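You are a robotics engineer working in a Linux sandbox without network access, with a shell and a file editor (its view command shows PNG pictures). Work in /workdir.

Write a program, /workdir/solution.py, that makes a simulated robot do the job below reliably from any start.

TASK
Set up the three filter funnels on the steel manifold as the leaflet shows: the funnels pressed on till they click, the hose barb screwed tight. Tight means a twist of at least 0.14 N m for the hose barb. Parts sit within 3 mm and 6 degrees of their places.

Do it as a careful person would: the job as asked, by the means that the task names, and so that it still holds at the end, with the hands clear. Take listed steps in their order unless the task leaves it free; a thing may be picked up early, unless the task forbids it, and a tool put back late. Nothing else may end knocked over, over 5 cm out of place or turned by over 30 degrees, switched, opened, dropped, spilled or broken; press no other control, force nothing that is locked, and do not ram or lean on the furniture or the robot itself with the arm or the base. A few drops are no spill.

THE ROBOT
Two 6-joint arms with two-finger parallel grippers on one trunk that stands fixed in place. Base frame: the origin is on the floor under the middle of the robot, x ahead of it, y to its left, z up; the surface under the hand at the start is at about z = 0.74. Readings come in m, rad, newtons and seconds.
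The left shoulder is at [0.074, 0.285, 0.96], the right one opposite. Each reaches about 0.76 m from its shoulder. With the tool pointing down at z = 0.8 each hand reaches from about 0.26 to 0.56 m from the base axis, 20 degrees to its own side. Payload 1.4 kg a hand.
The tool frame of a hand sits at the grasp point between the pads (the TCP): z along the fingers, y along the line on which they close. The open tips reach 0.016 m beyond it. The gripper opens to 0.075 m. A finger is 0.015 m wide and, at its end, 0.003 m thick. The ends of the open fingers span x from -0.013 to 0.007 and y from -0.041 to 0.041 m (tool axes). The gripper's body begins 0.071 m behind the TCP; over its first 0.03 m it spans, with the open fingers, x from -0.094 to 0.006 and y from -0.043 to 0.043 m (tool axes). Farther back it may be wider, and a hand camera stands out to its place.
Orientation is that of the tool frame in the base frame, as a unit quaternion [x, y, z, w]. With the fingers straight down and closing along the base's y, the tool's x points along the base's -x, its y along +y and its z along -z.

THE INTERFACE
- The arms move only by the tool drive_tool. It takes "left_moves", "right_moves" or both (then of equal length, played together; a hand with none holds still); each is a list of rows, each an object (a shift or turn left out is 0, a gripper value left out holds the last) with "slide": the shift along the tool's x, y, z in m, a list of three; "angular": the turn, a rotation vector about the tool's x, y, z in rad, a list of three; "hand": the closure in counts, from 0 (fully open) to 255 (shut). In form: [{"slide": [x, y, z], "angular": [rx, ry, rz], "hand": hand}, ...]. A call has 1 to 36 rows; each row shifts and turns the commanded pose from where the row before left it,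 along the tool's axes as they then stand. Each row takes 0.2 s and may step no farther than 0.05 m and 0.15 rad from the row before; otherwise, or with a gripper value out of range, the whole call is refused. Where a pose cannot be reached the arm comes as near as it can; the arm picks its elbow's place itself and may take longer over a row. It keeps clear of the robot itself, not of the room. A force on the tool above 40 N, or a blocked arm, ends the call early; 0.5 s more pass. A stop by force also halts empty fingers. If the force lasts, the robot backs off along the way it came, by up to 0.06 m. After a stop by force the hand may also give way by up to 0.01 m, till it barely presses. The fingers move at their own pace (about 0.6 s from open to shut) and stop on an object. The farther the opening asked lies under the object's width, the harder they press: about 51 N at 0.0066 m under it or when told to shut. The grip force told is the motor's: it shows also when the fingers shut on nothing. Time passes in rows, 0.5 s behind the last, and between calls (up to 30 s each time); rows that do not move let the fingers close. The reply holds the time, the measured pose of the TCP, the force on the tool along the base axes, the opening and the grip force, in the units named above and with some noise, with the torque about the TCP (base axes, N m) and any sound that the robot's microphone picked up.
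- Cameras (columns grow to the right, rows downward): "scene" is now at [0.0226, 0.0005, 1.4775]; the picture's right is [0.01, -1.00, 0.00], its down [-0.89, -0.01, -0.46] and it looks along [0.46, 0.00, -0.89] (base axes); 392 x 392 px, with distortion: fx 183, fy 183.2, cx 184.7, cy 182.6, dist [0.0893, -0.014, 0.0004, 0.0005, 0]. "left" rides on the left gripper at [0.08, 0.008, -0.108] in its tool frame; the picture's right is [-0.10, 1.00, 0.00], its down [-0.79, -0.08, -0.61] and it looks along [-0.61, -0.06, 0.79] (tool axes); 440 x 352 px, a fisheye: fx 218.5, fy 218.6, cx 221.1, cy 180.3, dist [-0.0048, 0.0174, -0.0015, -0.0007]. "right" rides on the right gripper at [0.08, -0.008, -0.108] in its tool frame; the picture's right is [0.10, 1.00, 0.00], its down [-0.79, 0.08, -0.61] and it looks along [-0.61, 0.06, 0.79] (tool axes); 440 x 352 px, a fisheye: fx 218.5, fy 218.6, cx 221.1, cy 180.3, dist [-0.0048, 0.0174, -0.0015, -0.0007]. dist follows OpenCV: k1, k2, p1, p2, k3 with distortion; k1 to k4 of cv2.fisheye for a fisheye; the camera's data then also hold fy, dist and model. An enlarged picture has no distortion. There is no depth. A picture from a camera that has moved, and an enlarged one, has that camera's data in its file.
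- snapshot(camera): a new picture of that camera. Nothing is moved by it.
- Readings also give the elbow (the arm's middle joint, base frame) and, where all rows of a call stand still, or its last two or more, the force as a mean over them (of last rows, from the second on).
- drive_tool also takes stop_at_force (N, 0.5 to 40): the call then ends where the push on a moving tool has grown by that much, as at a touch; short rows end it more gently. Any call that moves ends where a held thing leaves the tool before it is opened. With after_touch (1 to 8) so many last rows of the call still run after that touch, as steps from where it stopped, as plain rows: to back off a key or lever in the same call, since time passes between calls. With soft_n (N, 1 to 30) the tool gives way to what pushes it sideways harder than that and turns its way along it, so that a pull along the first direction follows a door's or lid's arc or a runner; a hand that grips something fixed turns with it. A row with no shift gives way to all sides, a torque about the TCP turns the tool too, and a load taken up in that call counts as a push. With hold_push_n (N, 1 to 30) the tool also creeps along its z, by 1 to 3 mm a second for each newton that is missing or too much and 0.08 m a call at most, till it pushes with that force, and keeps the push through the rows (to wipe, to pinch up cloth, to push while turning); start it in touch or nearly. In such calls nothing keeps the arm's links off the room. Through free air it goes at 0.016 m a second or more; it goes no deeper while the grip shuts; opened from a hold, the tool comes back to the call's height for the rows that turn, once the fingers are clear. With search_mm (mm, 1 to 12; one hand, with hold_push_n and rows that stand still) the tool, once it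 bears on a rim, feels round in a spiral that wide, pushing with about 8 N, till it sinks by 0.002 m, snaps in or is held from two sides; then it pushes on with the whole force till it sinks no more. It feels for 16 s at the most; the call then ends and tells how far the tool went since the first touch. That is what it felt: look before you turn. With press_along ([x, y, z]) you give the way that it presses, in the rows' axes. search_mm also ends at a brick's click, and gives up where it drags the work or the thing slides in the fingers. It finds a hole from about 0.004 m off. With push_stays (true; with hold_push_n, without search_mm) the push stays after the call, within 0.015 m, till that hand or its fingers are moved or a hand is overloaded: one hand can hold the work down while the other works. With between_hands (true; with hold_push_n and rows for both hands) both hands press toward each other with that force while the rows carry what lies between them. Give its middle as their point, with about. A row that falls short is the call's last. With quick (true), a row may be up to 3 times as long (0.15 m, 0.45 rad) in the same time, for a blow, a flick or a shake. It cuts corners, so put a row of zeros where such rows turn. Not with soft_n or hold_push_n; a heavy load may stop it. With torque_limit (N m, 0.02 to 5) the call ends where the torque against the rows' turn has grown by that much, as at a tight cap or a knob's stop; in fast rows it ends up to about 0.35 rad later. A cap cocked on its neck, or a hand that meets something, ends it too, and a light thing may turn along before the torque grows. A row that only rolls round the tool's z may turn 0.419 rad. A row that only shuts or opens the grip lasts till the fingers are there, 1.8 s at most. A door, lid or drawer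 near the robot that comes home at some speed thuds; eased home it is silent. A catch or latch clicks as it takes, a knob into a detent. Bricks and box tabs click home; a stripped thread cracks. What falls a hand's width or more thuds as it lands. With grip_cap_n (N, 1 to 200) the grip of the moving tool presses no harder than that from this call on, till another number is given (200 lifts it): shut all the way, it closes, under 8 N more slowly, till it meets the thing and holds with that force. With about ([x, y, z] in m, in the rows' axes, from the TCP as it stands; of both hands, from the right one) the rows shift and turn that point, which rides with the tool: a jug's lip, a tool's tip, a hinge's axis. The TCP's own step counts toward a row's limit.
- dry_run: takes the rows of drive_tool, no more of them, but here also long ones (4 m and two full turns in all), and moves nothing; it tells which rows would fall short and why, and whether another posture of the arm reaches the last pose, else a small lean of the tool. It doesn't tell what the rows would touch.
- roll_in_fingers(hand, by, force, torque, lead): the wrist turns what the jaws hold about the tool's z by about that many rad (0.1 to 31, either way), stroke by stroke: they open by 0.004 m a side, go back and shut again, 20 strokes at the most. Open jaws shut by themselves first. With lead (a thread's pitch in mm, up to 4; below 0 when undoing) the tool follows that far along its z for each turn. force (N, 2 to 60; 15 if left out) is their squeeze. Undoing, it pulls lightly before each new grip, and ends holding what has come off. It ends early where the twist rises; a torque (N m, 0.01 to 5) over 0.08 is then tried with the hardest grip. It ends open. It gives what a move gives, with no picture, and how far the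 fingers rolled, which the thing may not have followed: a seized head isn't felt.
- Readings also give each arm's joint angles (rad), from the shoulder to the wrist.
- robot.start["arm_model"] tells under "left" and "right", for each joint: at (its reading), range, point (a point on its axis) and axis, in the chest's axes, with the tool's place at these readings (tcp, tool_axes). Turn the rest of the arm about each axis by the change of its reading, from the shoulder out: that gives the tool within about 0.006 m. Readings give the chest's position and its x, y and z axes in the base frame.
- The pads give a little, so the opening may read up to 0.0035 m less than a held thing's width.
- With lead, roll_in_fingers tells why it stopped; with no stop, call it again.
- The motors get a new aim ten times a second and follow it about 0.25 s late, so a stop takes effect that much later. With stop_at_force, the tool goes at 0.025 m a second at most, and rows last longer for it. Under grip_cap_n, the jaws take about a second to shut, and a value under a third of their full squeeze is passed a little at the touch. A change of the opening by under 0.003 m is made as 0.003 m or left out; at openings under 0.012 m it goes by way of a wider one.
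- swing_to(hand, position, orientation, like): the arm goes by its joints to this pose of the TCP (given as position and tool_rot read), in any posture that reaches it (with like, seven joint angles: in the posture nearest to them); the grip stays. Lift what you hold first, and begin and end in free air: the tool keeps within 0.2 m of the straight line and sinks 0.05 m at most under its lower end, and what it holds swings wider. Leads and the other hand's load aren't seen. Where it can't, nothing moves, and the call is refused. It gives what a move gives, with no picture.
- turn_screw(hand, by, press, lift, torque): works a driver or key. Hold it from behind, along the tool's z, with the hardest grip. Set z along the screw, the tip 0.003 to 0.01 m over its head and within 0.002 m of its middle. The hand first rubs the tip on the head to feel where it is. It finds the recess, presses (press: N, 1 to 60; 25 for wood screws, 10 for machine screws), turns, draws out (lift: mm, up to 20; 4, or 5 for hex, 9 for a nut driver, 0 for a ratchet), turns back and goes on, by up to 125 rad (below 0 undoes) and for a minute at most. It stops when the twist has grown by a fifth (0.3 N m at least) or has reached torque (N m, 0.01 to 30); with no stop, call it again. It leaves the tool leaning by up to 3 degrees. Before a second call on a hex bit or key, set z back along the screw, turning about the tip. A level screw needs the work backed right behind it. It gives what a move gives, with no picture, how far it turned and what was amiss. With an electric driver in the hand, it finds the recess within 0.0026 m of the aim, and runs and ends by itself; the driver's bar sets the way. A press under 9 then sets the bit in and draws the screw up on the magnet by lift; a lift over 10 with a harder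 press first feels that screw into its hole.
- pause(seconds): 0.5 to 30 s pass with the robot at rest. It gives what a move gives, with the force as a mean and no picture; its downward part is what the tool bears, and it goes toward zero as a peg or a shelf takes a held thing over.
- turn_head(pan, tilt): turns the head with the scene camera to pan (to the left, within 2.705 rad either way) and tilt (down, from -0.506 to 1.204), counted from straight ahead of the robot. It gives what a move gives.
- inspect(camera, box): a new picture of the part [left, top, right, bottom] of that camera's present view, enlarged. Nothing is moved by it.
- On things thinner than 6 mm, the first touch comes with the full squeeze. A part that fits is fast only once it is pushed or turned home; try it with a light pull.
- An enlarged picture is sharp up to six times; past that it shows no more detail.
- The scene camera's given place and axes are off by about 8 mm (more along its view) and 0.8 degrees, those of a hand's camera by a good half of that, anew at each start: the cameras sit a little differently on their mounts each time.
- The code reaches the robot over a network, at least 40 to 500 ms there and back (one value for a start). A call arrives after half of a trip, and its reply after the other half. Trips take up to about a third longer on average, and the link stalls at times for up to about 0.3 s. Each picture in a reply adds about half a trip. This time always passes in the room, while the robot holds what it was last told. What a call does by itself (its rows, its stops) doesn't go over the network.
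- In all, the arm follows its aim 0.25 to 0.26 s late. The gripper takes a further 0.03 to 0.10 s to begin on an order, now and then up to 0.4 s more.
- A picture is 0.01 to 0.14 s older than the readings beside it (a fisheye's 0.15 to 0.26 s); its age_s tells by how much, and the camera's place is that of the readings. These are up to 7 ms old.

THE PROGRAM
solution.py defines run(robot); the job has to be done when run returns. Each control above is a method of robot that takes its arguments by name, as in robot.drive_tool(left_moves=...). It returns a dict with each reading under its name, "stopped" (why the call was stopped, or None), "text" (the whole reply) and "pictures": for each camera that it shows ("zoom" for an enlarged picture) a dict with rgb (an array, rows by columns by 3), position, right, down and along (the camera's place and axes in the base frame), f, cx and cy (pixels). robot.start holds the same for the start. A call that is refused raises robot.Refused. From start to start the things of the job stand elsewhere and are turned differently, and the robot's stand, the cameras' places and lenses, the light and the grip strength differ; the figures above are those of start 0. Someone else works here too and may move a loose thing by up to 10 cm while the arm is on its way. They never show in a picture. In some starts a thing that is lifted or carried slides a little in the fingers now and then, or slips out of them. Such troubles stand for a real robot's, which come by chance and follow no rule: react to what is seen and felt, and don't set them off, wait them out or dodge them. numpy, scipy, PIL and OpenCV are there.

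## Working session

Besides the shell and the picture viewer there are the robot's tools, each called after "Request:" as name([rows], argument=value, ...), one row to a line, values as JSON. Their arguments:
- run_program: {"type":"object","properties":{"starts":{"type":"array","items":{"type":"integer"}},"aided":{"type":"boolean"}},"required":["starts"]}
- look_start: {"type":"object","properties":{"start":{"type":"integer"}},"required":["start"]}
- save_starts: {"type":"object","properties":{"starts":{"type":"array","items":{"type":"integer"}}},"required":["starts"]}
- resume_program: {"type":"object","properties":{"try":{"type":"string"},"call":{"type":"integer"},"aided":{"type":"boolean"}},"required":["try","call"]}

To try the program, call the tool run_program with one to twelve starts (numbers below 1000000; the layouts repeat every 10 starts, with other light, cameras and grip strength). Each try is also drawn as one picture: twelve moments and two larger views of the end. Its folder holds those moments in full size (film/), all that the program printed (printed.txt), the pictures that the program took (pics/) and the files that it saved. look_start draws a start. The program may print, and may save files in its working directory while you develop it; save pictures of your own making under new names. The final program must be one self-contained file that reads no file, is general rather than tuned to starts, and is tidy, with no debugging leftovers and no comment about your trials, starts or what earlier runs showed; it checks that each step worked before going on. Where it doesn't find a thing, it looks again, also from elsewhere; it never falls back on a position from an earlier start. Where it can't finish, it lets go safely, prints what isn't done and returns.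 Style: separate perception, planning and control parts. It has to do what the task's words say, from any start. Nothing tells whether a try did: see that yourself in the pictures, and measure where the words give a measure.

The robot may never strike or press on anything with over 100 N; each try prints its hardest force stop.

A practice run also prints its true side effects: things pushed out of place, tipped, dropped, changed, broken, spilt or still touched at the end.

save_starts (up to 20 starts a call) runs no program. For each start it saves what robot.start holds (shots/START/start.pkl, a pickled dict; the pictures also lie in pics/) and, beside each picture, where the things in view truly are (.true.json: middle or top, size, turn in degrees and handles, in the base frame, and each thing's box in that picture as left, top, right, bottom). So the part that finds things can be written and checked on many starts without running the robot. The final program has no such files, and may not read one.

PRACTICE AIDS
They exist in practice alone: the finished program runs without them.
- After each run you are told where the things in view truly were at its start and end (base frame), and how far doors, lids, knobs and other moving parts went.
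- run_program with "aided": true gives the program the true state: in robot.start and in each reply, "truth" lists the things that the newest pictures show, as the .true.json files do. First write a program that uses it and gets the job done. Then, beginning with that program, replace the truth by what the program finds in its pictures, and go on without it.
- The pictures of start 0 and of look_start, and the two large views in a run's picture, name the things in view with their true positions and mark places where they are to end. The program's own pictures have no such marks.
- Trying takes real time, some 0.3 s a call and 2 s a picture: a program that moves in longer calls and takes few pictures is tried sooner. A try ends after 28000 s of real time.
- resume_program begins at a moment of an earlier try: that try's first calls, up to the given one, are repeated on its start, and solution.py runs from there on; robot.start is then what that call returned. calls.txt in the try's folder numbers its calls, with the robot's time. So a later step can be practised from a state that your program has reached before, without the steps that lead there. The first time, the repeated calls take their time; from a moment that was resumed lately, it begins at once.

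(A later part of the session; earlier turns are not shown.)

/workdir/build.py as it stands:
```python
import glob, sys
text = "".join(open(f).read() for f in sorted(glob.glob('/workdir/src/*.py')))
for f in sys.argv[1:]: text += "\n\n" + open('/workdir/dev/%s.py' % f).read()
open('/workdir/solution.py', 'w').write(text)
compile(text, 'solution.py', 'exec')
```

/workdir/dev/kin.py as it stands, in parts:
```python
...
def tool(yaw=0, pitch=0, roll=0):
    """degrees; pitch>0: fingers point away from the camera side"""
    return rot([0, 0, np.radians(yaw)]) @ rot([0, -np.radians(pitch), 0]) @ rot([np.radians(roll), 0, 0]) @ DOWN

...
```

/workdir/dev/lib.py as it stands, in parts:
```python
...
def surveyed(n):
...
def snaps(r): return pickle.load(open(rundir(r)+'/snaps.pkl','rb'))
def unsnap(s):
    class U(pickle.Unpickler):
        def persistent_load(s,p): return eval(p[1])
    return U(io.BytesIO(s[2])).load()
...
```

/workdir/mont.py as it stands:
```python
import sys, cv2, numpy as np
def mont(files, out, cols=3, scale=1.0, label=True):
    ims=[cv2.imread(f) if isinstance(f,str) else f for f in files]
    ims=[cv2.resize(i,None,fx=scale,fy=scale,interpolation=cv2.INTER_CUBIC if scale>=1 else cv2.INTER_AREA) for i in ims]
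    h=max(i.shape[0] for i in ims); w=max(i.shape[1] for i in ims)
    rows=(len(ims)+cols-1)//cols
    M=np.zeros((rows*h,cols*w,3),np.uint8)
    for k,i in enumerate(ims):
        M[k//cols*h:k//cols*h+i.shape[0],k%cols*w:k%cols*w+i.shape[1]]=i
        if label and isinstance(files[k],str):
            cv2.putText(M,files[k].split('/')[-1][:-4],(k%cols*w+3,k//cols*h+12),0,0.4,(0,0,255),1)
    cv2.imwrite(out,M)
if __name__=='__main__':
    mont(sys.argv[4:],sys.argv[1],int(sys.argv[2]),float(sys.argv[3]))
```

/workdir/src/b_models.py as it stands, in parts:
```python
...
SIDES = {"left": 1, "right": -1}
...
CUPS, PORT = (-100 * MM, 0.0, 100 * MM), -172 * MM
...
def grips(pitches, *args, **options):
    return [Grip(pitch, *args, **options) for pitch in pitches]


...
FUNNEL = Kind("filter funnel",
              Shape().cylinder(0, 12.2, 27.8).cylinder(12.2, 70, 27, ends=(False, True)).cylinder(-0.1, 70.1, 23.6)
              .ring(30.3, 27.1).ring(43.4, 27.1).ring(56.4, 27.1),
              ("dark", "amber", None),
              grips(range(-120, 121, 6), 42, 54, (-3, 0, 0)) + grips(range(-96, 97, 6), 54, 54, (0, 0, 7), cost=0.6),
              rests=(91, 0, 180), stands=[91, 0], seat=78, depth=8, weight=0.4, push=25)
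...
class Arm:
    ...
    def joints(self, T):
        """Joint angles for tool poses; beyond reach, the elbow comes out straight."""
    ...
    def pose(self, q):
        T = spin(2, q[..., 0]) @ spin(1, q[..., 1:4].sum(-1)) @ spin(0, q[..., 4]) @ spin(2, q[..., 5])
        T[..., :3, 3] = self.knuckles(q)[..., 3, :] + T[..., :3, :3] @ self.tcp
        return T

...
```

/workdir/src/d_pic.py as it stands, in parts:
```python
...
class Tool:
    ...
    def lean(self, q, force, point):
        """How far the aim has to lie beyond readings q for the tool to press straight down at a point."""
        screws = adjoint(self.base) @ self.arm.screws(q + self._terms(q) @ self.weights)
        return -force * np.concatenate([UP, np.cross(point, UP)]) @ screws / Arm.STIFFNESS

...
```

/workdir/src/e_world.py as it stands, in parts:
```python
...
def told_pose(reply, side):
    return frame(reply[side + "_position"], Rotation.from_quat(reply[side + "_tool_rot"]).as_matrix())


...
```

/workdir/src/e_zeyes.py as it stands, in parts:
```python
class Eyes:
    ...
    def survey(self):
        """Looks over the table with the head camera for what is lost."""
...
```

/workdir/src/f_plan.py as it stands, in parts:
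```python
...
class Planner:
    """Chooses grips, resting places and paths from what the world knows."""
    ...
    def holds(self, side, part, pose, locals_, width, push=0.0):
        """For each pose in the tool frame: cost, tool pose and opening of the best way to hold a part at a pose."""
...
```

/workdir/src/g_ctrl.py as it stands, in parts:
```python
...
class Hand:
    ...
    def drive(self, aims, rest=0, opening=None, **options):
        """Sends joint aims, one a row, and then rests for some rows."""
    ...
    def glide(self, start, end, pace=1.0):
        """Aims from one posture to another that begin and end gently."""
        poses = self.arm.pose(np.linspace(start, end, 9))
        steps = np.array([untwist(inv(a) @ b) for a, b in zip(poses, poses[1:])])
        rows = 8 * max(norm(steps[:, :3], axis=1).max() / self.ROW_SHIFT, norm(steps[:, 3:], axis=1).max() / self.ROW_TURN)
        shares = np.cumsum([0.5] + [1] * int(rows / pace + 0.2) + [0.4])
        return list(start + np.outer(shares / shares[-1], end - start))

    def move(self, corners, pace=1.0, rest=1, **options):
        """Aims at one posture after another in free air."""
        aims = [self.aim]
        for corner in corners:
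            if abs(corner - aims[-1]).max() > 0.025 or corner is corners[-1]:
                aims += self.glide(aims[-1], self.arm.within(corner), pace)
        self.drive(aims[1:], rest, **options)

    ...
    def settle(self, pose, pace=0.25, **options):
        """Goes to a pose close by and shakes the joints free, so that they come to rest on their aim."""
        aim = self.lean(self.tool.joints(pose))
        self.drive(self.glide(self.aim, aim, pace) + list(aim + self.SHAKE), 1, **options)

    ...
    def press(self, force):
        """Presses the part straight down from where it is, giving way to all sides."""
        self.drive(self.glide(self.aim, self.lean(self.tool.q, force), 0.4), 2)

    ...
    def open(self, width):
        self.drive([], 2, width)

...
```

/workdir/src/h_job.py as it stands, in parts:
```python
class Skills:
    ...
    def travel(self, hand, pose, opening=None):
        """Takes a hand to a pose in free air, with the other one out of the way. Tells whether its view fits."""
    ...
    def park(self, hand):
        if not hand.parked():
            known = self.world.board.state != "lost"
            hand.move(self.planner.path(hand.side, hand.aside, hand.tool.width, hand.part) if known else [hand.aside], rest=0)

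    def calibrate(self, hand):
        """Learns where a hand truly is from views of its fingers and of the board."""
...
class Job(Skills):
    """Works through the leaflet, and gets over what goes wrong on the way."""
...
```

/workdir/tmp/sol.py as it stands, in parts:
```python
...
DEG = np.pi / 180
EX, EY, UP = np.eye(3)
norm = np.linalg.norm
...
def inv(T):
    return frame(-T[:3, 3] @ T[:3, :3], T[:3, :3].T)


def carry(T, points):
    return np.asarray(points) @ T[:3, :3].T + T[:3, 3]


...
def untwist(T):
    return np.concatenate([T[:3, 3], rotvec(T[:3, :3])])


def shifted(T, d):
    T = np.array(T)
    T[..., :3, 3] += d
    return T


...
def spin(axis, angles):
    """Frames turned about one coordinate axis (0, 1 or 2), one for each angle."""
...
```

```bash
cd /workdir && cat > dev/p3.py <<'E'
np.set_printoptions(suppress=True, precision=1, linewidth=200, floatmode='fixed')
def show(r):
    print(' '.join('%s(%d,%d y%d t%d)'%(t['name'].split()[-1][:3],*[round(1000*x) for x in t['centre'][:2]],t['yaw'],t['tilt']) for t in r['truth'] if t['name'] in('filter funnel',) and t['centre'][0]<.45))
def run(robot):
    job=Job(robot); w=job.world
    show(robot.start)
    for h in job.hands.values(): job.park(h)
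    for k in range(8):
        r=robot.pause(seconds=15); print('t%.0f'%r['time'],r.get('heard',''),end=' ')
        show(robot.snapshot(camera='scene'))
    hand=job.hands['left']; job.survey(); job.calibrate(hand)
    p=np.array([.62,.30,.748])
    for step in (3.5,1.5) if robot.start['left_position'][1]*1e4%2<1 else (7,2.5):
        R=spin(1,np.pi-50*DEG); T=shifted(R,p-carry(R,[-.005,0,.0156]))
        job.travel(hand,shifted(T,.03*UP),0); hand.aim=hand.aim
        hand.settle(T)
        try:
            for f in np.arange(step,39,step):
                aim=hand.tool.q+hand.tool.lean(hand.tool.q,f,p); rows=hand.glide(hand.aim,aim,.4)
                hand.drive(rows,2); d=untwist(inv(hand.arm.pose(hand.tool.q))@hand.arm.pose(hand.aim))
                if f>12: print('%.1f n%d F%.0f lag %.0f %.2f'%(f,len(rows),hand.reply['left_ft_force'][2],1e3*norm(d[:3]),norm(d[3:])),end='; ')
            for k in range(4): hand.press(0)
        except Stuck as e:
            print(f,len(rows),e, hand.reply['left_ft_force'], hand.tool.q*1e3); r=robot.pause(seconds=2); print(r['left_ft_force'],hand.arm.joints(told_pose(r,'left'))*1e3)
        hand.move([hand.tool.joints(shifted(T,.08*UP))]); hand.drive(list(hand.aim+hand.SHAKE),2); print('resid',(hand.aim-hand.tool.q)*1e3); hand.aim=hand.tool.q
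E
python3 build.py p3
```

```text
(no output)
```

Request:
run_program(starts=[5,15], aided=true)

```text
start 5: the program ran to its end; ended at 205 s after 62 calls; force stops 0; side effects: fm funnel2 on the floor; picture: runs/024_start5/film.png
truly, at the start (base frame, m): filter base middle [0.635, -0.194, 0.769], turned -159.0 degrees; filter support middle [0.458, 0.188, 0.758], turned 52.0 degrees; funnel lid middle [0.681, 0.086, 0.76], turned 176.0 degrees; filter base middle [0.491, -0.226, 0.769], turned 24.0 degrees; filter support middle [0.392, -0.107, 0.757], turned 95.0 degrees; funnel lid middle [0.517, 0.273, 0.76], turned -96.0 degrees; filter base middle [0.472, -0.048, 0.769], turned 175.0 degrees; filter support middle [0.391, 0.063, 0.758], turned -137.0 degrees; funnel lid middle [0.405, 0.382, 0.76], turned 81.0 degrees; filter funnel middle [0.634, -0.328, 0.776], turned 26.0 degrees; filter funnel middle [0.485, -0.331, 0.776], turned 23.0 degrees; filter funnel middle [0.349, -0.327, 0.773], turned 129.0 degrees; hose barb middle [0.535, 0.413, 0.753], turned 158.0 degrees; blue work board middle [0.527, 0.03, 0.75], turned -90.0 degrees; steel manifold middle [0.577, 0.03, 0.778], turned -90.0 degrees
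truly, at the end (base frame, m): filter base middle [0.635, -0.194, 0.769], turned -159.0 degrees; filter support middle [0.458, 0.188, 0.758], turned 52.0 degrees; funnel lid middle [0.681, 0.086, 0.76], turned 176.0 degrees; filter base middle [0.491, -0.226, 0.769], turned 24.0 degrees; filter support middle [0.392, -0.107, 0.757], turned 95.0 degrees; funnel lid middle [0.517, 0.273, 0.76], turned -96.0 degrees; filter base middle [0.472, -0.048, 0.769], turned 175.0 degrees; filter support middle [0.391, 0.063, 0.758], turned -137.0 degrees; funnel lid middle [0.405, 0.382, 0.76], turned 81.0 degrees; filter funnel middle [0.621, -0.301, 0.776], turned 115.0 degrees; filter funnel middle [0.487, -0.334, 0.776], turned -60.0 degrees; filter funnel middle [0.582, -0.032, 0.027], turned -4.0 degrees; hose barb middle [0.535, 0.413, 0.753], turned 158.0 degrees; steel manifold middle [0.577, 0.03, 0.778], turned -90.0 degrees; blue work board middle [0.527, 0.03, 0.75], turned -90.0 degrees; filter manifold leaflet middle [0.856, 0.113, 0.873], turned -90.0 degrees
fun(349,-327 y129 t82)
t22  fun(349,-327 y129 t82)
t37  fun(349,-327 y129 t82)
t53  fun(349,-327 y129 t82)
t69  fun(349,-327 y129 t82)
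t85  fun(349,-327 y129 t82)
t100  fun(349,-327 y129 t82)
t116  fun(349,-327 y129 t82)
t132  fun(349,-327 y129 t82)
14.0 n6 F14 lag 133 0.39; 21.0 n6 F21 lag 196 0.58; 28 6 the left arm stopped short: stopped in row 8 (left hand): the arm was blocked (hand on something outside); the commanded pose is now the measured one [-4.5, -0.3, 11.0] [ -31.4  885.6 1567.7 -240.3  -50.3  -73.4]
[-1.4, 0.1, 1.6] [ -32.7  890.9 1550.1 -231.6  -49.6  -74.9]
resid [  2.9 -41.0  43.0 -45.7   0.6  -1.7]
12.5 n3 F12 lag 120 0.34; 15.0 n3 F14 lag 145 0.42; 17.5 n3 F16 lag 166 0.49; 20.0 n3 F22 lag 192 0.56; 22.5 n3 F24 lag 210 0.61; 25.0 3 the left arm stopped short: stopped in row 5 (left hand): the arm was blocked (hand on something outside); the commanded pose is now the measured one [-2.1, 0.6, 7.3] [ -35.2  901.9 1528.0 -226.8  -31.5  -93.3]
[0.0, -0.2, 1.6] [ -36.0  901.3 1525.5 -221.0  -32.0  -93.8]
resid [ -0.0 -37.9  26.8 -47.5   0.3   1.7]

start 15: the program ran to its end; ended at 225 s after 71 calls; force stops 0; side effects: none; picture: runs/024_start15/film.png
truly, at the start (base frame, m): filter base middle [0.635, -0.194, 0.769], turned -159.0 degrees; filter support middle [0.458, 0.188, 0.758], turned 52.0 degrees; funnel lid middle [0.681, 0.086, 0.76], turned 176.0 degrees; filter base middle [0.491, -0.226, 0.769], turned 24.0 degrees; filter support middle [0.392, -0.107, 0.757], turned 95.0 degrees; funnel lid middle [0.517, 0.273, 0.76], turned -96.0 degrees; filter base middle [0.472, -0.048, 0.769], turned 175.0 degrees; filter support middle [0.391, 0.063, 0.758], turned -137.0 degrees; funnel lid middle [0.405, 0.382, 0.76], turned 81.0 degrees; filter funnel middle [0.634, -0.328, 0.776], turned 26.0 degrees; filter funnel middle [0.485, -0.331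, 0.776], turned 23.0 degrees; filter funnel middle [0.349, -0.327, 0.773], turned 129.0 degrees; hose barb middle [0.535, 0.413, 0.753], turned 158.0 degrees; blue work board middle [0.527, 0.03, 0.75], turned -90.0 degrees; steel manifold middle [0.577, 0.03, 0.778], turned -90.0 degrees
truly, at the end (base frame, m): filter base middle [0.635, -0.194, 0.769], turned -159.0 degrees; filter support middle [0.458, 0.188, 0.758], turned 52.0 degrees; funnel lid middle [0.681, 0.086, 0.76], turned 176.0 degrees; filter base middle [0.491, -0.226, 0.769], turned 24.0 degrees; filter support middle [0.392, -0.107, 0.757], turned 95.0 degrees; funnel lid middle [0.517, 0.273, 0.76], turned -96.0 degrees; filter base middle [0.472, -0.048, 0.769], turned 175.0 degrees; filter support middle [0.391, 0.063, 0.758], turned -137.0 degrees; funnel lid middle [0.405, 0.382, 0.76], turned 81.0 degrees; filter funnel middle [0.621, -0.301, 0.776], turned 115.0 degrees; filter funnel middle [0.487, -0.334, 0.776], turned -60.0 degrees; hose barb middle [0.535, 0.413, 0.753], turned 158.0 degrees; steel manifold middle [0.577, 0.03, 0.778], turned -90.0 degrees; blue work board middle [0.527, 0.03, 0.75], turned -90.0 degrees; filter manifold leaflet middle [0.856, 0.113, 0.873], turned -90.0 degrees
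fun(349,-327 y129 t82)
t22  fun(349,-327 y129 t82)
t38  fun(349,-327 y129 t82)
t54  fun(349,-327 y129 t82)
t70  fun(349,-327 y129 t82)
t86  fun(349,-327 y129 t82)
t102  fun(349,-327 y129 t82)
t118  fun(349,-327 y129 t82)
t134  fun(349,-327 y129 t82)
14.0 n4 F14 lag 135 0.39; 17.5 n4 F17 lag 167 0.49; 21.0 n4 F20 lag 202 0.60; 24.5 3 the left arm stopped short: stopped in row 5 (left hand): the arm was blocked (hand on something outside); the commanded pose is now the measured one [-1.0, -0.3, 1.0] [  17.1  909.3 1512.0 -239.8    1.5  -44.6]
[0.5, -0.7, 2.6] [  16.8  909.1 1510.8 -224.9    1.5  -44.6]
resid [  1.4 -42.8  29.2 -65.8  -0.0   1.2]
13.5 n3 F14 lag 130 0.38; 15.0 n3 F15 lag 145 0.42; 16.5 n3 F14 lag 158 0.46; 18.0 n3 F17 lag 172 0.50; 19.5 n3 F19 lag 187 0.55; 21.0 n3 F21 lag 202 0.60; 22.5 n3 F22 lag 213 0.63; 24.0 3 the left arm stopped short: stopped in row 5 (left hand): the arm was blocked (hand on something outside); the commanded pose is now the measured one [-1.6, -0.8, 0.6] [  11.2  886.0 1561.1 -257.2  -29.1  -45.8]
[-0.4, 0.1, 2.2] [   9.6  886.7 1554.1 -225.6  -31.6  -46.1]
resid [ -0.9 -43.6  42.1 -80.5  -1.4  -1.2]
```

```bash
cd /workdir && cat > dev/p3.py <<'E'
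np.set_printoptions(suppress=True, precision=1, linewidth=200, floatmode='fixed')
def show(r):
    print(' '.join('(%d,%d,%d y%d t%d)'%(*[round(1000*x) for x in t['centre']],t['yaw'],t['tilt']) for t in r['truth'] if t['name'] in('filter funnel',) and abs(t['centre'][0]-.485)>.03))
def run(robot):
    job=Job(robot); w=job.world
    show(robot.start)
    for h in job.hands.values(): job.park(h)
    h=job.hands['left']
    for k in range(14):
        h.drive([h.aside+[0,0,0,0,0,.1*np.sin(i*np.pi/8)] for i in range(1,17)]); r=h.reply; print('t%.0f'%r['time'],r.get('heard',''),end=' ')
        show(robot.snapshot(camera='scene'))
    hand=job.hands['left']; job.survey(); job.calibrate(hand)
    p=np.array([.62,.30,.748])
    R=spin(1,np.pi-50*DEG); T=shifted(R,p-carry(R,[-.005,0,.0156]))
    job.travel(hand,shifted(T,.03*UP),0)
    hand.settle(T)
    lean=lambda f:hand.tool.q+hand.tool.lean(hand.tool.q,f,p)
    try:
        for f in (5,10,14): hand.drive(hand.glide(hand.aim,lean(f),.4),2)
        for f,dwell in ((26,0),(26,1),(26,2),(30,2),(34,2),(30,4)):
            rows=hand.glide(hand.aim,lean(f),.6)+[lean(f)]*dwell+hand.glide(lean(f),lean(14),.6)
            hand.drive(rows,1); print(f,dwell,len(rows),hand.reply['left_ft_force'],hand.tool.pose[:3,3]*1e3)
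    except Stuck as e: print(f,dwell,len(rows),e)
E
python3 build.py p3
```

```text
(no output)
```

Request:
run_program(starts=[15], aided=true)

```text
start 15: the program ran to its end; ended at 118 s after 59 calls; force stops 0; side effects: fm funnel2 on the floor; fm board is still touched; picture: runs/025_start15/film.png
truly, at the start (base frame, m): filter base middle [0.635, -0.194, 0.769], turned -159.0 degrees; filter support middle [0.458, 0.188, 0.758], turned 52.0 degrees; funnel lid middle [0.681, 0.086, 0.76], turned 176.0 degrees; filter base middle [0.491, -0.226, 0.769], turned 24.0 degrees; filter support middle [0.392, -0.107, 0.757], turned 95.0 degrees; funnel lid middle [0.517, 0.273, 0.76], turned -96.0 degrees; filter base middle [0.472, -0.048, 0.769], turned 175.0 degrees; filter support middle [0.391, 0.063, 0.758], turned -137.0 degrees; funnel lid middle [0.405, 0.382, 0.76], turned 81.0 degrees; filter funnel middle [0.634, -0.328, 0.776], turned 26.0 degrees; filter funnel middle [0.485, -0.331, 0.776], turned 23.0 degrees; filter funnel middle [0.349, -0.327, 0.773], turned 129.0 degrees; hose barb middle [0.535, 0.413, 0.753], turned 158.0 degrees; blue work board middle [0.527, 0.03, 0.75], turned -90.0 degrees; steel manifold middle [0.577, 0.03, 0.778], turned -90.0 degrees
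truly, at the end (base frame, m): filter base middle [0.635, -0.194, 0.769], turned -159.0 degrees; filter support middle [0.458, 0.188, 0.758], turned 52.0 degrees; funnel lid middle [0.681, 0.086, 0.76], turned 176.0 degrees; filter base middle [0.491, -0.226, 0.769], turned 24.0 degrees; filter support middle [0.392, -0.107, 0.757], turned 95.0 degrees; funnel lid middle [0.517, 0.273, 0.76], turned -96.0 degrees; filter base middle [0.472, -0.048, 0.769], turned 175.0 degrees; filter support middle [0.391, 0.063, 0.758], turned -137.0 degrees; funnel lid middle [0.405, 0.382, 0.76], turned 81.0 degrees; filter funnel middle [0.621, -0.301, 0.776], turned 115.0 degrees; filter funnel middle [0.487, -0.334, 0.776], turned -60.0 degrees; filter funnel middle [0.364, -0.151, 0.035], turned 179.0 degrees; hose barb middle [0.535, 0.413, 0.753], turned 158.0 degrees; steel manifold middle [0.577, 0.03, 0.778], turned -90.0 degrees; blue work board middle [0.527, 0.03, 0.75], turned -90.0 degrees; filter manifold leaflet middle [0.856, 0.113, 0.873], turned -90.0 degrees
(634,-328,776 y26 t91) (349,-327,773 y129 t82)
t10  (634,-328,776 y26 t91) (349,-327,773 y129 t82)
t15  (634,-328,776 y26 t91) (349,-327,773 y129 t82)
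t19  (634,-328,776 y26 t91) (349,-327,773 y129 t82)
t23  (634,-328,776 y26 t91) (349,-327,773 y129 t82)
t27  (634,-328,776 y26 t91) (349,-327,773 y129 t82)
t32  (634,-328,776 y26 t91) (349,-327,773 y129 t82)
t36  (634,-328,776 y26 t91) (349,-327,773 y129 t82)
t40  (634,-328,776 y26 t91) (349,-327,773 y129 t82)
t44  (634,-328,776 y26 t91) (349,-327,773 y129 t82)
t48  (634,-328,776 y26 t91) (349,-327,773 y129 t82)
t52  (634,-328,776 y26 t91) (349,-327,773 y129 t82)
t57  (634,-328,776 y26 t91) (349,-327,773 y129 t82)
t61  (634,-328,776 y26 t91) (349,-327,773 y129 t82)
t65  (634,-328,776 y26 t91) (349,-327,773 y129 t82)
26 0 12 [0.3, 0.0, 13.2] [608.9 286.3 759.6]
26 1 13 [2.6, 0.3, 17.2] [606.8 279.1 758.5]
26 2 14 [2.8, 0.2, 16.5] [606.1 269.2 758.8]
30 2 16 [-0.5, -1.1, 17.8] [605.0 253.9 759.3]
34 2 20 the left arm stopped short: stopped in row 11 (left hand): the arm was blocked (hand on something outside); the commanded pose is now the measured one
```

```bash
cd /workdir && grep -A1 -h "HEARD snap" runs/02[0-2]*/printed.txt runs/01[6-9]*/printed.txt | grep -oE "\] [0-9.]+ F \[[^]]*\]" | paste - - | cut -c1-100; cat > dev/p3.py <<'E'
np.set_printoptions(suppress=True, precision=1, linewidth=200, floatmode='fixed')
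def run(robot):
    job=Job(robot); w=job.world
    hand=job.hands['left']; job.survey(); job.calibrate(hand)
    tip=[-.005,0,.0156]
    R=spin(1,np.pi-50*DEG); T=shifted(R,np.array([.67,.285,.748])-carry(R,tip))
    job.travel(hand,shifted(T,.03*UP),0)
    lean=lambda f:hand.tool.q+hand.tool.lean(hand.tool.q,f,carry(hand.tool.pose,tip))
    for f,pace,dwell,opt in ((30,1,2,{}),(34,1,1,{}),(34,1,2,{}),(24,1,8,{}),(24,1,8,dict(soft_n=30)),(16,1,8,dict(hold_push_n=28))):
        try:
            hand.settle(T)
            for g in (5,10,14): hand.drive(hand.glide(hand.aim,lean(g),.4),2)
            rows=hand.glide(hand.aim,lean(f),pace)+[lean(f)]*dwell+hand.glide(lean(f),lean(14),pace)
            d=untwist(inv(hand.arm.pose(hand.tool.q))@hand.arm.pose(lean(f)))
            print(f,pace,dwell,opt,len(rows),'lag %.0f %.2f'%(1e3*norm(d[:3]),norm(d[3:])),end=' ')
            if 'hold_push_n' in opt:
                opt['press_along']=(-UP@hand.arm.pose(hand.aim)[:3,:3]).tolist(); rows=[hand.aim]*20
            t=hand.reply['time']
            hand.drive(rows,1,**opt); print(hand.reply['time']-t,hand.reply['left_ft_force'],hand.tool.pose[:3,3]*1e3)
            if opt: print(hand.reply['text'][:200])
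            for g in (7,0,0): hand.drive(hand.glide(hand.aim,lean(g),.4),2)
        except Stuck as e: print(str(e)[28:100])
        for k in range(2):
            hand.move([hand.tool.joints(shifted(T,.06*UP))]); hand.drive(list(hand.aim+hand.SHAKE),2); print('resid',(hand.aim-hand.tool.q)[1:4]*1e3,end=' '); hand.aim=hand.tool.q
        print()
E
python3 build.py p3
```

```text
] 13.5 F [-2.2 -1.5 13.3]	] 17.0 F [-2.7 -1.8 17.1]
] 10.0 F [-0.8  0.0 10.6]	] 13.5 F [-0.8  0.3 14.7]
] 20.5 F [-1.1 -0.1 20.1]	] 24.0 F [-0.3  1.4 23.1]
] 10.0 F [ 0.2  0.0 10.9]	] 13.5 F [ 0.8 -0.4 13.2]
] 17.0 F [-0.8 -0.2 16.9]	] 20.5 F [ 1.7  1.6 17.5]
] 13.5 F [ 1.4  0.8 10.8]	] 17.0 F [ 0.6  0.5 15.2]
] 13.5 F [-0.1  0.1 12.5]	] 17.0 F [-0.3  0.4 16.5]
] 13.5 F [-1.3 -1.0 14.3]	] 17.0 F [-0.9 -1.2 17.6]
] 17.0 F [-0.3 -1.0 16.5]	] 20.5 F [-0.1 -1.3 20.1]
```

Request:
run_program(starts=[15], aided=true)

```text
start 15: the program ran to its end; ended at 190 s after 88 calls; force stops 0; side effects: none; picture: runs/026_start15/film.png
truly, at the start (base frame, m): filter base middle [0.635, -0.194, 0.769], turned -159.0 degrees; filter support middle [0.458, 0.188, 0.758], turned 52.0 degrees; funnel lid middle [0.681, 0.086, 0.76], turned 176.0 degrees; filter base middle [0.491, -0.226, 0.769], turned 24.0 degrees; filter support middle [0.392, -0.107, 0.757], turned 95.0 degrees; funnel lid middle [0.517, 0.273, 0.76], turned -96.0 degrees; filter base middle [0.472, -0.048, 0.769], turned 175.0 degrees; filter support middle [0.391, 0.063, 0.758], turned -137.0 degrees; funnel lid middle [0.405, 0.382, 0.76], turned 81.0 degrees; filter funnel middle [0.634, -0.328, 0.776], turned 26.0 degrees; filter funnel middle [0.485, -0.331, 0.776], turned 23.0 degrees; filter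 funnel middle [0.349, -0.327, 0.773], turned 129.0 degrees; hose barb middle [0.535, 0.413, 0.753], turned 158.0 degrees; blue work board middle [0.527, 0.03, 0.75], turned -90.0 degrees; steel manifold middle [0.577, 0.03, 0.778], turned -90.0 degrees
truly, at the end (base frame, m): filter base middle [0.635, -0.194, 0.769], turned -159.0 degrees; filter support middle [0.458, 0.189, 0.758], turned 52.0 degrees; funnel lid middle [0.681, 0.086, 0.76], turned 176.0 degrees; filter base middle [0.491, -0.226, 0.769], turned 24.0 degrees; filter support middle [0.392, -0.107, 0.757], turned 95.0 degrees; funnel lid middle [0.532, 0.261, 0.76], turned -102.0 degrees; filter base middle [0.472, -0.048, 0.769], turned 175.0 degrees; filter support middle [0.391, 0.063, 0.758], turned -137.0 degrees; funnel lid middle [0.405, 0.382, 0.76], turned 81.0 degrees; filter funnel middle [0.621, -0.301, 0.776], turned 115.0 degrees; filter funnel middle [0.487, -0.334, 0.776], turned -60.0 degrees; hose barb middle [0.535, 0.413, 0.753], turned 159.0 degrees; filter manifold leaflet middle [0.856, 0.113, 0.873], turned -90.0 degrees; steel manifold middle [0.577, 0.03, 0.778], turned -90.0 degrees; blue work board middle [0.527, 0.03, 0.75], turned -90.0 degrees
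30 1 2 {} 12 lag 301 0.87 3.299999999999997 [0.6, 0.2, 17.1] [657.2 285.4 758.9]
resid [-4.4 -6.8  7.7] resid [ 3.4 -4.1  1.6] 
34 1 1 {} 13 lag 333 0.97 stopped in row 9 (left hand): the arm was blocked (hand on something out
resid [-46.1  62.6 -78.5] resid [-6.0  6.4  0.8] 
34 1 2 {} 14 lag 335 0.98 stopped in row 9 (left hand): the arm was blocked (hand on something out
resid [-56.6  74.0 -79.3] resid [-0.2 -8.1  9.6] 
24 1 8 {} 16 lag 245 0.69 4.099999999999994 [0.5, 0.0, 14.4] [658.7 283.2 759.3]
resid [ 1.2  3.1 -1.5] resid [-2.1  1.9 -3.2] 
24 1 8 {'soft_n': 30} 16 lag 246 0.69 4.099999999999994 [-0.2, 0.5, 15.5] [659.0 285.1 759.1]
time: 145.4
left_position: [0.6612, 0.2924, 0.7514]
left_tool_rot: [-0.032, 0.909, 0.005, 0.416]
left_ft_force: [-0.2, 0.5, 15.5]
left_moment: [0.0, 0.13, -0.05]
left_width: 0.0
left_gripper_force: 36
resid [-2.5 10.6 -7.2] resid [ 0.9 -7.4 10.1] 
16 1 8 {'hold_push_n': 28} 12 lag 169 0.46 4.900000000000006 [-2.4, -0.3, 27.9] [678.0 286.9 752.9]
time: 175.0
left_position: [0.6805, 0.2952, 0.7449]
left_tool_rot: [-0.029, 0.9, 0.002, 0.435]
left_ft_force: [-2.4, -0.3, 27.9]
left_mean force: [-4.56, 0.05, 23.73]
left_moment: [-0.02, 2.39, 0.01]

resid [-98.9  -7.6 107.5] resid [ 0.6 -1.4  1.9]
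```

```bash
cd /workdir
cat > dev/t7.py <<'E'
exec(open('/workdir/dev/lib.py').read())
for n in sys.argv[1:]:
    w=surveyed(n); pl=Planner(w)
    f=[p for p in w.parts if p.kind is FUNNEL][0]
    for p in w.parts:
        if p is not f: p.state='lost'
    for y in CUPS:
      for side in SIDES:
        seat=w.seat(FUNNEL,y); gs=[g for g in FUNNEL.grips[:41] if round(g.pitch/DEG) in (-24,-12,0,12,24,36,48,60,72,84)]
        c,T,o=pl.holds(side,f,seat,[g.local for g in gs],.054,25); t=w.tools[side]; q=t.joints(T)
        lag=norm((t.arm.pose(q+t.lean(q,25,seat[:3,3]))-t.arm.pose(q))[:,:3,3],axis=1)/25*1e3
        print(n,y,side[0],' '.join('%d:%.1f(%.1f)'%(round(g.pitch/DEG),l,k) for g,l,k in zip(gs,lag,c) if k<99))
E
OMP_NUM_THREADS=1 python3 dev/t7.py 3 7 1
```

```text
3 -0.1 l -24:6.0(0.8) 24:5.8(0.1) 36:7.1(0.0) 48:8.4(0.0) 60:9.5(0.0) 72:10.2(0.0) 84:10.6(0.1)
3 -0.1 r -24:4.7(0.3) -12:4.4(0.3) 0:4.1(0.4) 12:3.9(0.0) 24:5.0(0.0) 36:6.4(0.0) 48:7.6(0.0) 60:8.6(0.0) 72:8.8(0.0) 84:7.5(0.3)
3 0.0 l -24:4.8(0.3) -12:4.6(0.3) 0:4.2(0.6) 12:4.1(0.1) 24:5.1(0.0) 36:6.5(0.0) 48:7.8(0.0) 60:8.7(0.0) 72:9.1(0.0) 84:9.1(0.3)
3 0.0 r -24:5.8(0.6) -12:5.3(1.3) 24:5.6(0.1) 36:7.0(0.0) 48:8.3(0.0) 60:9.4(0.0) 72:10.1(0.0) 84:10.3(0.2)
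3 0.1 l -24:4.2(0.2) -12:3.8(0.2) 0:3.4(0.2) 12:3.6(0.0) 24:4.7(0.0) 36:6.0(0.0) 48:7.3(0.0) 60:7.9(0.1) 72:7.7(0.1) 84:5.8(0.4)
3 0.1 r 36:7.8(0.2) 48:9.2(0.0) 60:10.3(0.0) 72:11.2(0.0) 84:11.6(0.1)
7 -0.1 l 60:11.8(0.2) 72:12.9(0.0) 84:13.5(0.1)
7 -0.1 r 36:7.6(0.1) 48:9.0(0.0) 60:10.1(0.0) 72:11.0(0.0) 84:11.4(0.1)
7 0.0 l 48:9.7(0.1) 60:10.9(0.0) 72:11.9(0.0) 84:12.2(0.1)
7 0.0 r 48:9.5(0.0) 60:10.7(0.0) 72:11.6(0.0) 84:11.5(0.2)
7 0.1 l 36:7.7(0.1) 48:9.1(0.0) 60:10.3(0.0) 72:11.1(0.0) 84:11.0(0.1)
7 0.1 r 60:11.5(0.0) 72:12.6(0.0) 84:13.0(0.1)
1 -0.1 l 36:7.8(0.3) 48:9.2(0.0) 60:10.4(0.0) 72:11.2(0.0) 84:11.6(0.1)
1 -0.1 r -24:4.1(0.2) -12:3.8(0.2) 0:3.4(0.2) 12:3.6(0.0) 24:4.7(0.0) 36:6.0(0.0) 48:7.3(0.0) 60:7.8(0.1) 72:7.6(0.1) 84:5.7(0.4)
1 0.0 l -24:5.9(0.6) -12:5.4(1.5) 24:5.7(0.1) 36:7.0(0.0) 48:8.3(0.0) 60:9.4(0.0) 72:10.1(0.0) 84:10.4(0.1)
1 0.0 r -24:4.8(0.3) -12:4.6(0.3) 0:4.2(0.6) 12:4.0(0.1) 24:5.1(0.0) 36:6.4(0.0) 48:7.7(0.0) 60:8.7(0.0) 72:9.0(0.0) 84:9.0(0.4)
1 0.1 l -24:4.8(0.3) -12:4.5(0.3) 0:4.1(0.5) 12:4.0(0.0) 24:5.1(0.0) 36:6.4(0.0) 48:7.7(0.0) 60:8.6(0.0) 72:8.9(0.0) 84:7.6(0.3)
1 0.1 r -24:6.0(0.8) 24:5.7(0.1) 36:7.1(0.0) 48:8.4(0.0) 60:9.5(0.0) 72:10.2(0.0) 84:10.2(0.1)
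```

```bash
cd /workdir && grep -n "" runs/022_start7/printed.txt | sed -n '189,260p' | cut -c1-330 | grep -v "^[0-9]*:   pic" | head -50
```

```text
190:    settle  err [1.3 3.6 0.2] F [ 0.6 -0.2  1.6] w52.8 [ -20  -64  120 -100  -34    4]  <snap 16> 
191:PICK filter funnel right pitch 72 [ 503.4 -228.7  775.6] t 393.2 
194:      confirm 76 filter funnel True q0.93 s1 t1.00 [ 504.8 -227.0  776.3] tilt 91 
195:    settle  err [-0.2  2.5  0.2] F [-0.1 -1.2  0.0] w72.0 [ -19  -76  146 -120  -25    5] 
196:    settle  err [-0.3  4.9  0.6] F [-1.1 -0.2 -0.5] w72.0 [ -18  -73  141 -112  -20    1] Trying again: something is in the way of the fingers at the filter funnel.
197: <snap 17>  <snap 18> 
198:PICK filter funnel right pitch 72 [ 424.3 -425.7  768.2] t 406.1 Trying again: the right arm stopped short: right hand out of reach, approached as far as the arm can: row 1 (row 1: joint 4 at its end (1 is at the shoulder); short by 0.004 m and 0.017 rad).
199: <snap 19> Going on, though the right arm stopped short: right hand out of reach, approached as far as the arm can: row 2 (row 2: joint 4 at its end (1 is at the shoulder); short by 0.014 m and 0.052 rad).
200: <snap 20> 
201:PICK filter funnel right pitch 72 [ 424.3 -425.7  768.2] t 409.5 Trying again: the right arm stopped short: right hand out of reach, approached as far as the arm can: row 2 (row 2: joint 4 at its end (1 is at the shoulder); short by 0.006 m and 0.052 rad).
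202: <snap 21> Going on, though the right arm stopped short: right hand out of reach, approached as far as the arm can: row 2 (row 2: joint 4 at its end (1 is at the shoulder); short by 0.009 m and 0.017 rad).
203: <snap 22> 
204:PICK filter funnel right pitch 72 [ 424.3 -425.7  768.2] t 412.9 
207:      confirm 78 filter funnel True q0.87 s5 t0.98 [ 419.1 -429.0  771.8] tilt 99 
208:      confirm 78 filter funnel True q0.89 s4 t1.00 [ 419.8 -428.7  771.4] tilt 99 
209:    settle  err [-28.7   2.7  39.1] F [-0.5  0.0  3.0] w72.0 [  30  104  -65 -124  -17   17] 
210:    settle  err [-21.9   2.3  36.4] F [ 1.9 -0.4  3.1] w72.0 [  22   97  -55 -104   -5    1] Trying again: something is in the way of the fingers at the filter funnel.
211: <snap 23> HEARD thud, thud  <snap 24> 
212:PICK filter funnel right pitch 66 [ 419.8 -428.7  771.4] t 428.5 HEARD thud 
215:      confirm 80 filter funnel False 
216:      confirm 80 filter funnel False Trying again: the filter funnel is no longer where it was.
217: <snap 25> Going on, though the right arm stopped short: right hand out of reach, approached as far as the arm can: row 5 (row 5: joint 4 at its end (1 is at the shoulder); short by 0.016 m and 0.017 rad).
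218: <snap 26> Trying again: the right arm stopped short: right hand out of reach, approached as far as the arm can: row 1 (row 1: joint 4 at its end (1 is at the shoulder); short by 0.011 m and 0.017 rad).
219: <snap 27> Going on, though the right arm stopped short: right hand out of reach, approached as far as the arm can: row 2 (row 2: joint 4 at its end (1 is at the shoulder); short by 0.017 m and 0.035 rad).
220: <snap 28> Trying again: the right arm stopped short: right hand out of reach, approached as far as the arm can: row 1 (row 1: joint 4 at its end (1 is at the shoulder); short by 0.009 m and 0.017 rad).
221: <snap 29> Going on, though the right arm stopped short: right hand out of reach, approached as far as the arm can: row 2 (row 2: joint 4 at its end (1 is at the shoulder); short by 0.01 m and 0.017 rad).
222: <snap 30> Trying again: the right arm stopped short: right hand out of reach, approached as far as the arm can: row 1 (row 1: joint 4 at its end (1 is at the shoulder); short by 0.008 m and 0.017 rad).
223: <snap 31> Going on, though the right arm stopped short: right hand out of reach, approached as far as the arm can: row 2 (row 2: joint 4 at its end (1 is at the shoulder); short by 0.01 m and 0.017 rad).
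224: <snap 32> Trying again: the right arm stopped short: right hand out of reach, approached as far as the arm can: row 1 (row 1: joint 4 at its end (1 is at the shoulder); short by 0.011 m and 0.017 rad).
225: <snap 33> Going on, though the right arm stopped short: right hand out of reach, approached as far as the arm can: row 2 (row 2: joint 4 at its end (1 is at the shoulder); short by 0.01 m and 0.017 rad).
226:Going on, though the right arm stopped short: right hand out of reach, approached as far as the arm can: row 1 (row 1: joint 4 at its end (1 is at the shoulder); short by 0.006 m and 0.0 rad).
227:Not done: 3 of 3 x filter funnel not in place.
228:Not done: 3 of 3 x funnel lid not in place.
229:Not done: 1 of 1 x hose barb not in place.
230:Not done: the hose barb isn't screwed tight.
231:
232:                                                                                                                                                                                                                                                                                                                                      
```

```bash
cd /workdir && grep -n "" runs/022_start3/printed.txt | sed -n '38,56p' | cut -c1-260; tail -30 runs/022_start7/calls.txt | cut -c1-200 | head -12
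```

```text
38:    settle  err [ 0.0 -0.1  0.1] F [-0.3 -1.1  0.2] w72.1 [-1  0  2 -4  0  2] 
39:    shut  30 F [0.1 0.0 0.0] w51.7 [-1  0  1 -2  0  1] 
40:INSERT 0.1 
41:   pic 21 right | all q0.89 s3 | all q0.89 s0 
42:   pic 22 right | fold q0.73 s3 | fold q0.77 s0 | base q0.77 s1 t0.95 [ 1.0 -0.0  2.0] [ 0.0 -0.1] | base q0.78 s0 t0.94 [1.1 0.0 1.9] [ 0.1 -0.2] h 38.6 
43:    settle off [-1.0 -1.4 16.6] tilt [0.2 0.6] err [-0.9 -1.1 -5.3] F [ 0.6  0.6 -0.2] w51.7 [ -1 -11  -4  -4  -4   0] 
44:    settle off [-2.0 -2.2 19.9] tilt [0.1 0.3] err [-2.0 -2.1 -2.1] F [-1.1 -1.1 -0.7] w51.7 [ -1   4 -22   4  -2   1] 
45:   pic 23 right | fold q0.72 s5 [ 1.0 -0.4  0.8] [-0.1 -0.1] | fold q0.73 s1 [ 1.5 -0.1  0.4] [-0.1 -0.0] | base q0.73 s0 t0.93 | base q0.75 s1 t0.93 h 19.6 
46:    settle off [-1.3 -0.5 13.4] tilt [ 0.1 -0.0] err [-1.2 -0.5  0.9] F [-0.4 -0.4 -0.8] w51.7 [ 0  3 -9 -4  2  1] 
47:    settle off [-1.1 -0.4  1.7] tilt [0.2 0.1] err [-1.0 -0.3  1.8] F [ 0.3 -0.1 -0.2] w51.7 [ -1   1   0 -14   1   0] 
48:    press off [-2.4 -1.4 -0.1] tilt [0.4 0.3] 3.0 F [0.6 0.3 3.5] w51.7 [ 1 20  9 29  3  3] Trying again: the right arm stopped short: right hand out of reach, approached as far as the arm can: row 1 (row 1: the arm can't take that pose from this posture; s
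49: <snap 1>  <snap 2> 
50:PICK filter base left pitch 15 [471.4 138.3 812.4] t 84.2 
51:   pic 24 left | all q0.85 s4 | all q0.86 s0 
52:   pic 25 left 
53:      confirm 25 filter base True q0.89 s0 t1.00 [472.9 139.6 812.8] tilt 1 
54:    settle  err [-1.4  1.0 -0.0] F [ 1.9 -0.2 -0.3] w72.1 [-2  2 -3 -3 -3 -1] 
55:    shut  30 F [ 0.2 -0.1 -0.0] w51.7 [-1  1 -2 -1  1 -1] 
56:INSERT 0.1 
214 408.3 s drive_tool
215 409.5 s drive_tool
216 410.9 s drive_tool
217 411.9 s drive_tool
218 412.9 s drive_tool
219 416.7 s drive_tool
220 416.8 s snapshot
221 417.1 s inspect
222 422.3 s drive_tool
223 425.3 s drive_tool
224 426.3 s drive_tool
225 428.5 s drive_tool
```

```bash
cd /workdir && cat > dev/t8.py <<'E'
exec(open('/workdir/dev/lib.py').read())
np.set_printoptions(precision=3)
S=snaps('022_start7')
for k in range(17,34):
    j=unsnap(S[k]); h=j.hands['right']
    if k==17: print(h.arm.limits.T, h.tool.weights[6:12])
    print(k,S[k][0],h.tool.q,h.tool.pose[:3,3])
S=snaps('022_start3'); j=unsnap(S[1]); h=j.hands['right']; print(h.tool.q,h.arm.limits.T)
st=pickle.load(open('shots/7/start.pkl','rb')); print(st['arm_model']['right']['range'],st['arm_model']['right']['at'])
E
OMP_NUM_THREADS=1 python3 dev/t8.py
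```

```text
[[-1.571 -1.536  0.2   -1.296 -1.536 -2.06 ]
 [ 1.25   2.059  2.814  1.776  1.536  2.059]] [-0.011  0.038 -0.061  0.149 -0.022 -0.006]
17 recover [ 0.041  1.204  0.596  1.415 -0.29   0.711] [ 0.507 -0.225  0.778]
18 step [ 0.044  1.246  0.285  1.628 -0.283  0.706] [ 0.526 -0.224  0.831]
19 recover [ 0.048  1.294  0.195  1.637 -0.281  0.707] [ 0.535 -0.222  0.827]
20 step [ 0.044  1.256  0.28   1.632 -0.28   0.707] [ 0.525 -0.224  0.827]
21 recover [ 0.044  1.229  0.343  1.634 -0.277  0.706] [ 0.515 -0.224  0.827]
22 step [ 0.042  1.206  0.374  1.632 -0.278  0.706] [ 0.512 -0.224  0.831]
23 recover [-0.577  0.891  1.183  1.327 -0.369  0.605] [ 0.399 -0.431  0.808]
24 step [-0.595  0.751  1.125  1.604 -0.316  0.609] [ 0.375 -0.429  0.888]
25 recover [-0.589  0.913  0.984  1.618 -0.343  0.571] [ 0.393 -0.437  0.857]
26 step [-0.596  0.848  0.895  1.653 -0.316  0.583] [ 0.406 -0.452  0.892]
27 recover [-0.591  0.843  0.871  1.654 -0.314  0.584] [ 0.41  -0.454  0.897]
28 step [-0.593  0.837  0.85   1.655 -0.316  0.585] [ 0.414 -0.457  0.902]
29 recover [-0.595  0.834  0.824  1.655 -0.316  0.589] [ 0.419 -0.461  0.907]
30 step [-0.597  0.826  0.787  1.652 -0.317  0.587] [ 0.425 -0.466  0.915]
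31 recover [-0.6    0.821  0.77   1.656 -0.317  0.586] [ 0.427 -0.469  0.92 ]
32 step [-0.6    0.81   0.73   1.654 -0.315  0.59 ] [ 0.434 -0.474  0.931]
33 recover [-0.601  0.806  0.704  1.654 -0.315  0.589] [ 0.438 -0.477  0.937]
[0.836 0.941 0.939 0.513 0.008 0.072] [[-1.571 -1.536  0.2   -1.296 -1.536 -2.059]
 [ 1.25   2.059  2.815  1.776  1.536  2.06 ]]
[[-2.58309, 3.01942], [-1.53589, 2.05949], [0.0, 0.0], [0.03491, 3.05433], [-1.53589, 1.53589], [0.03491, 3.10669], [-2.05949, 2.05949]] [0.20944, 0.14992, 0.0, 1.47149, 1.45822, 1.56626, 0.20874]
```

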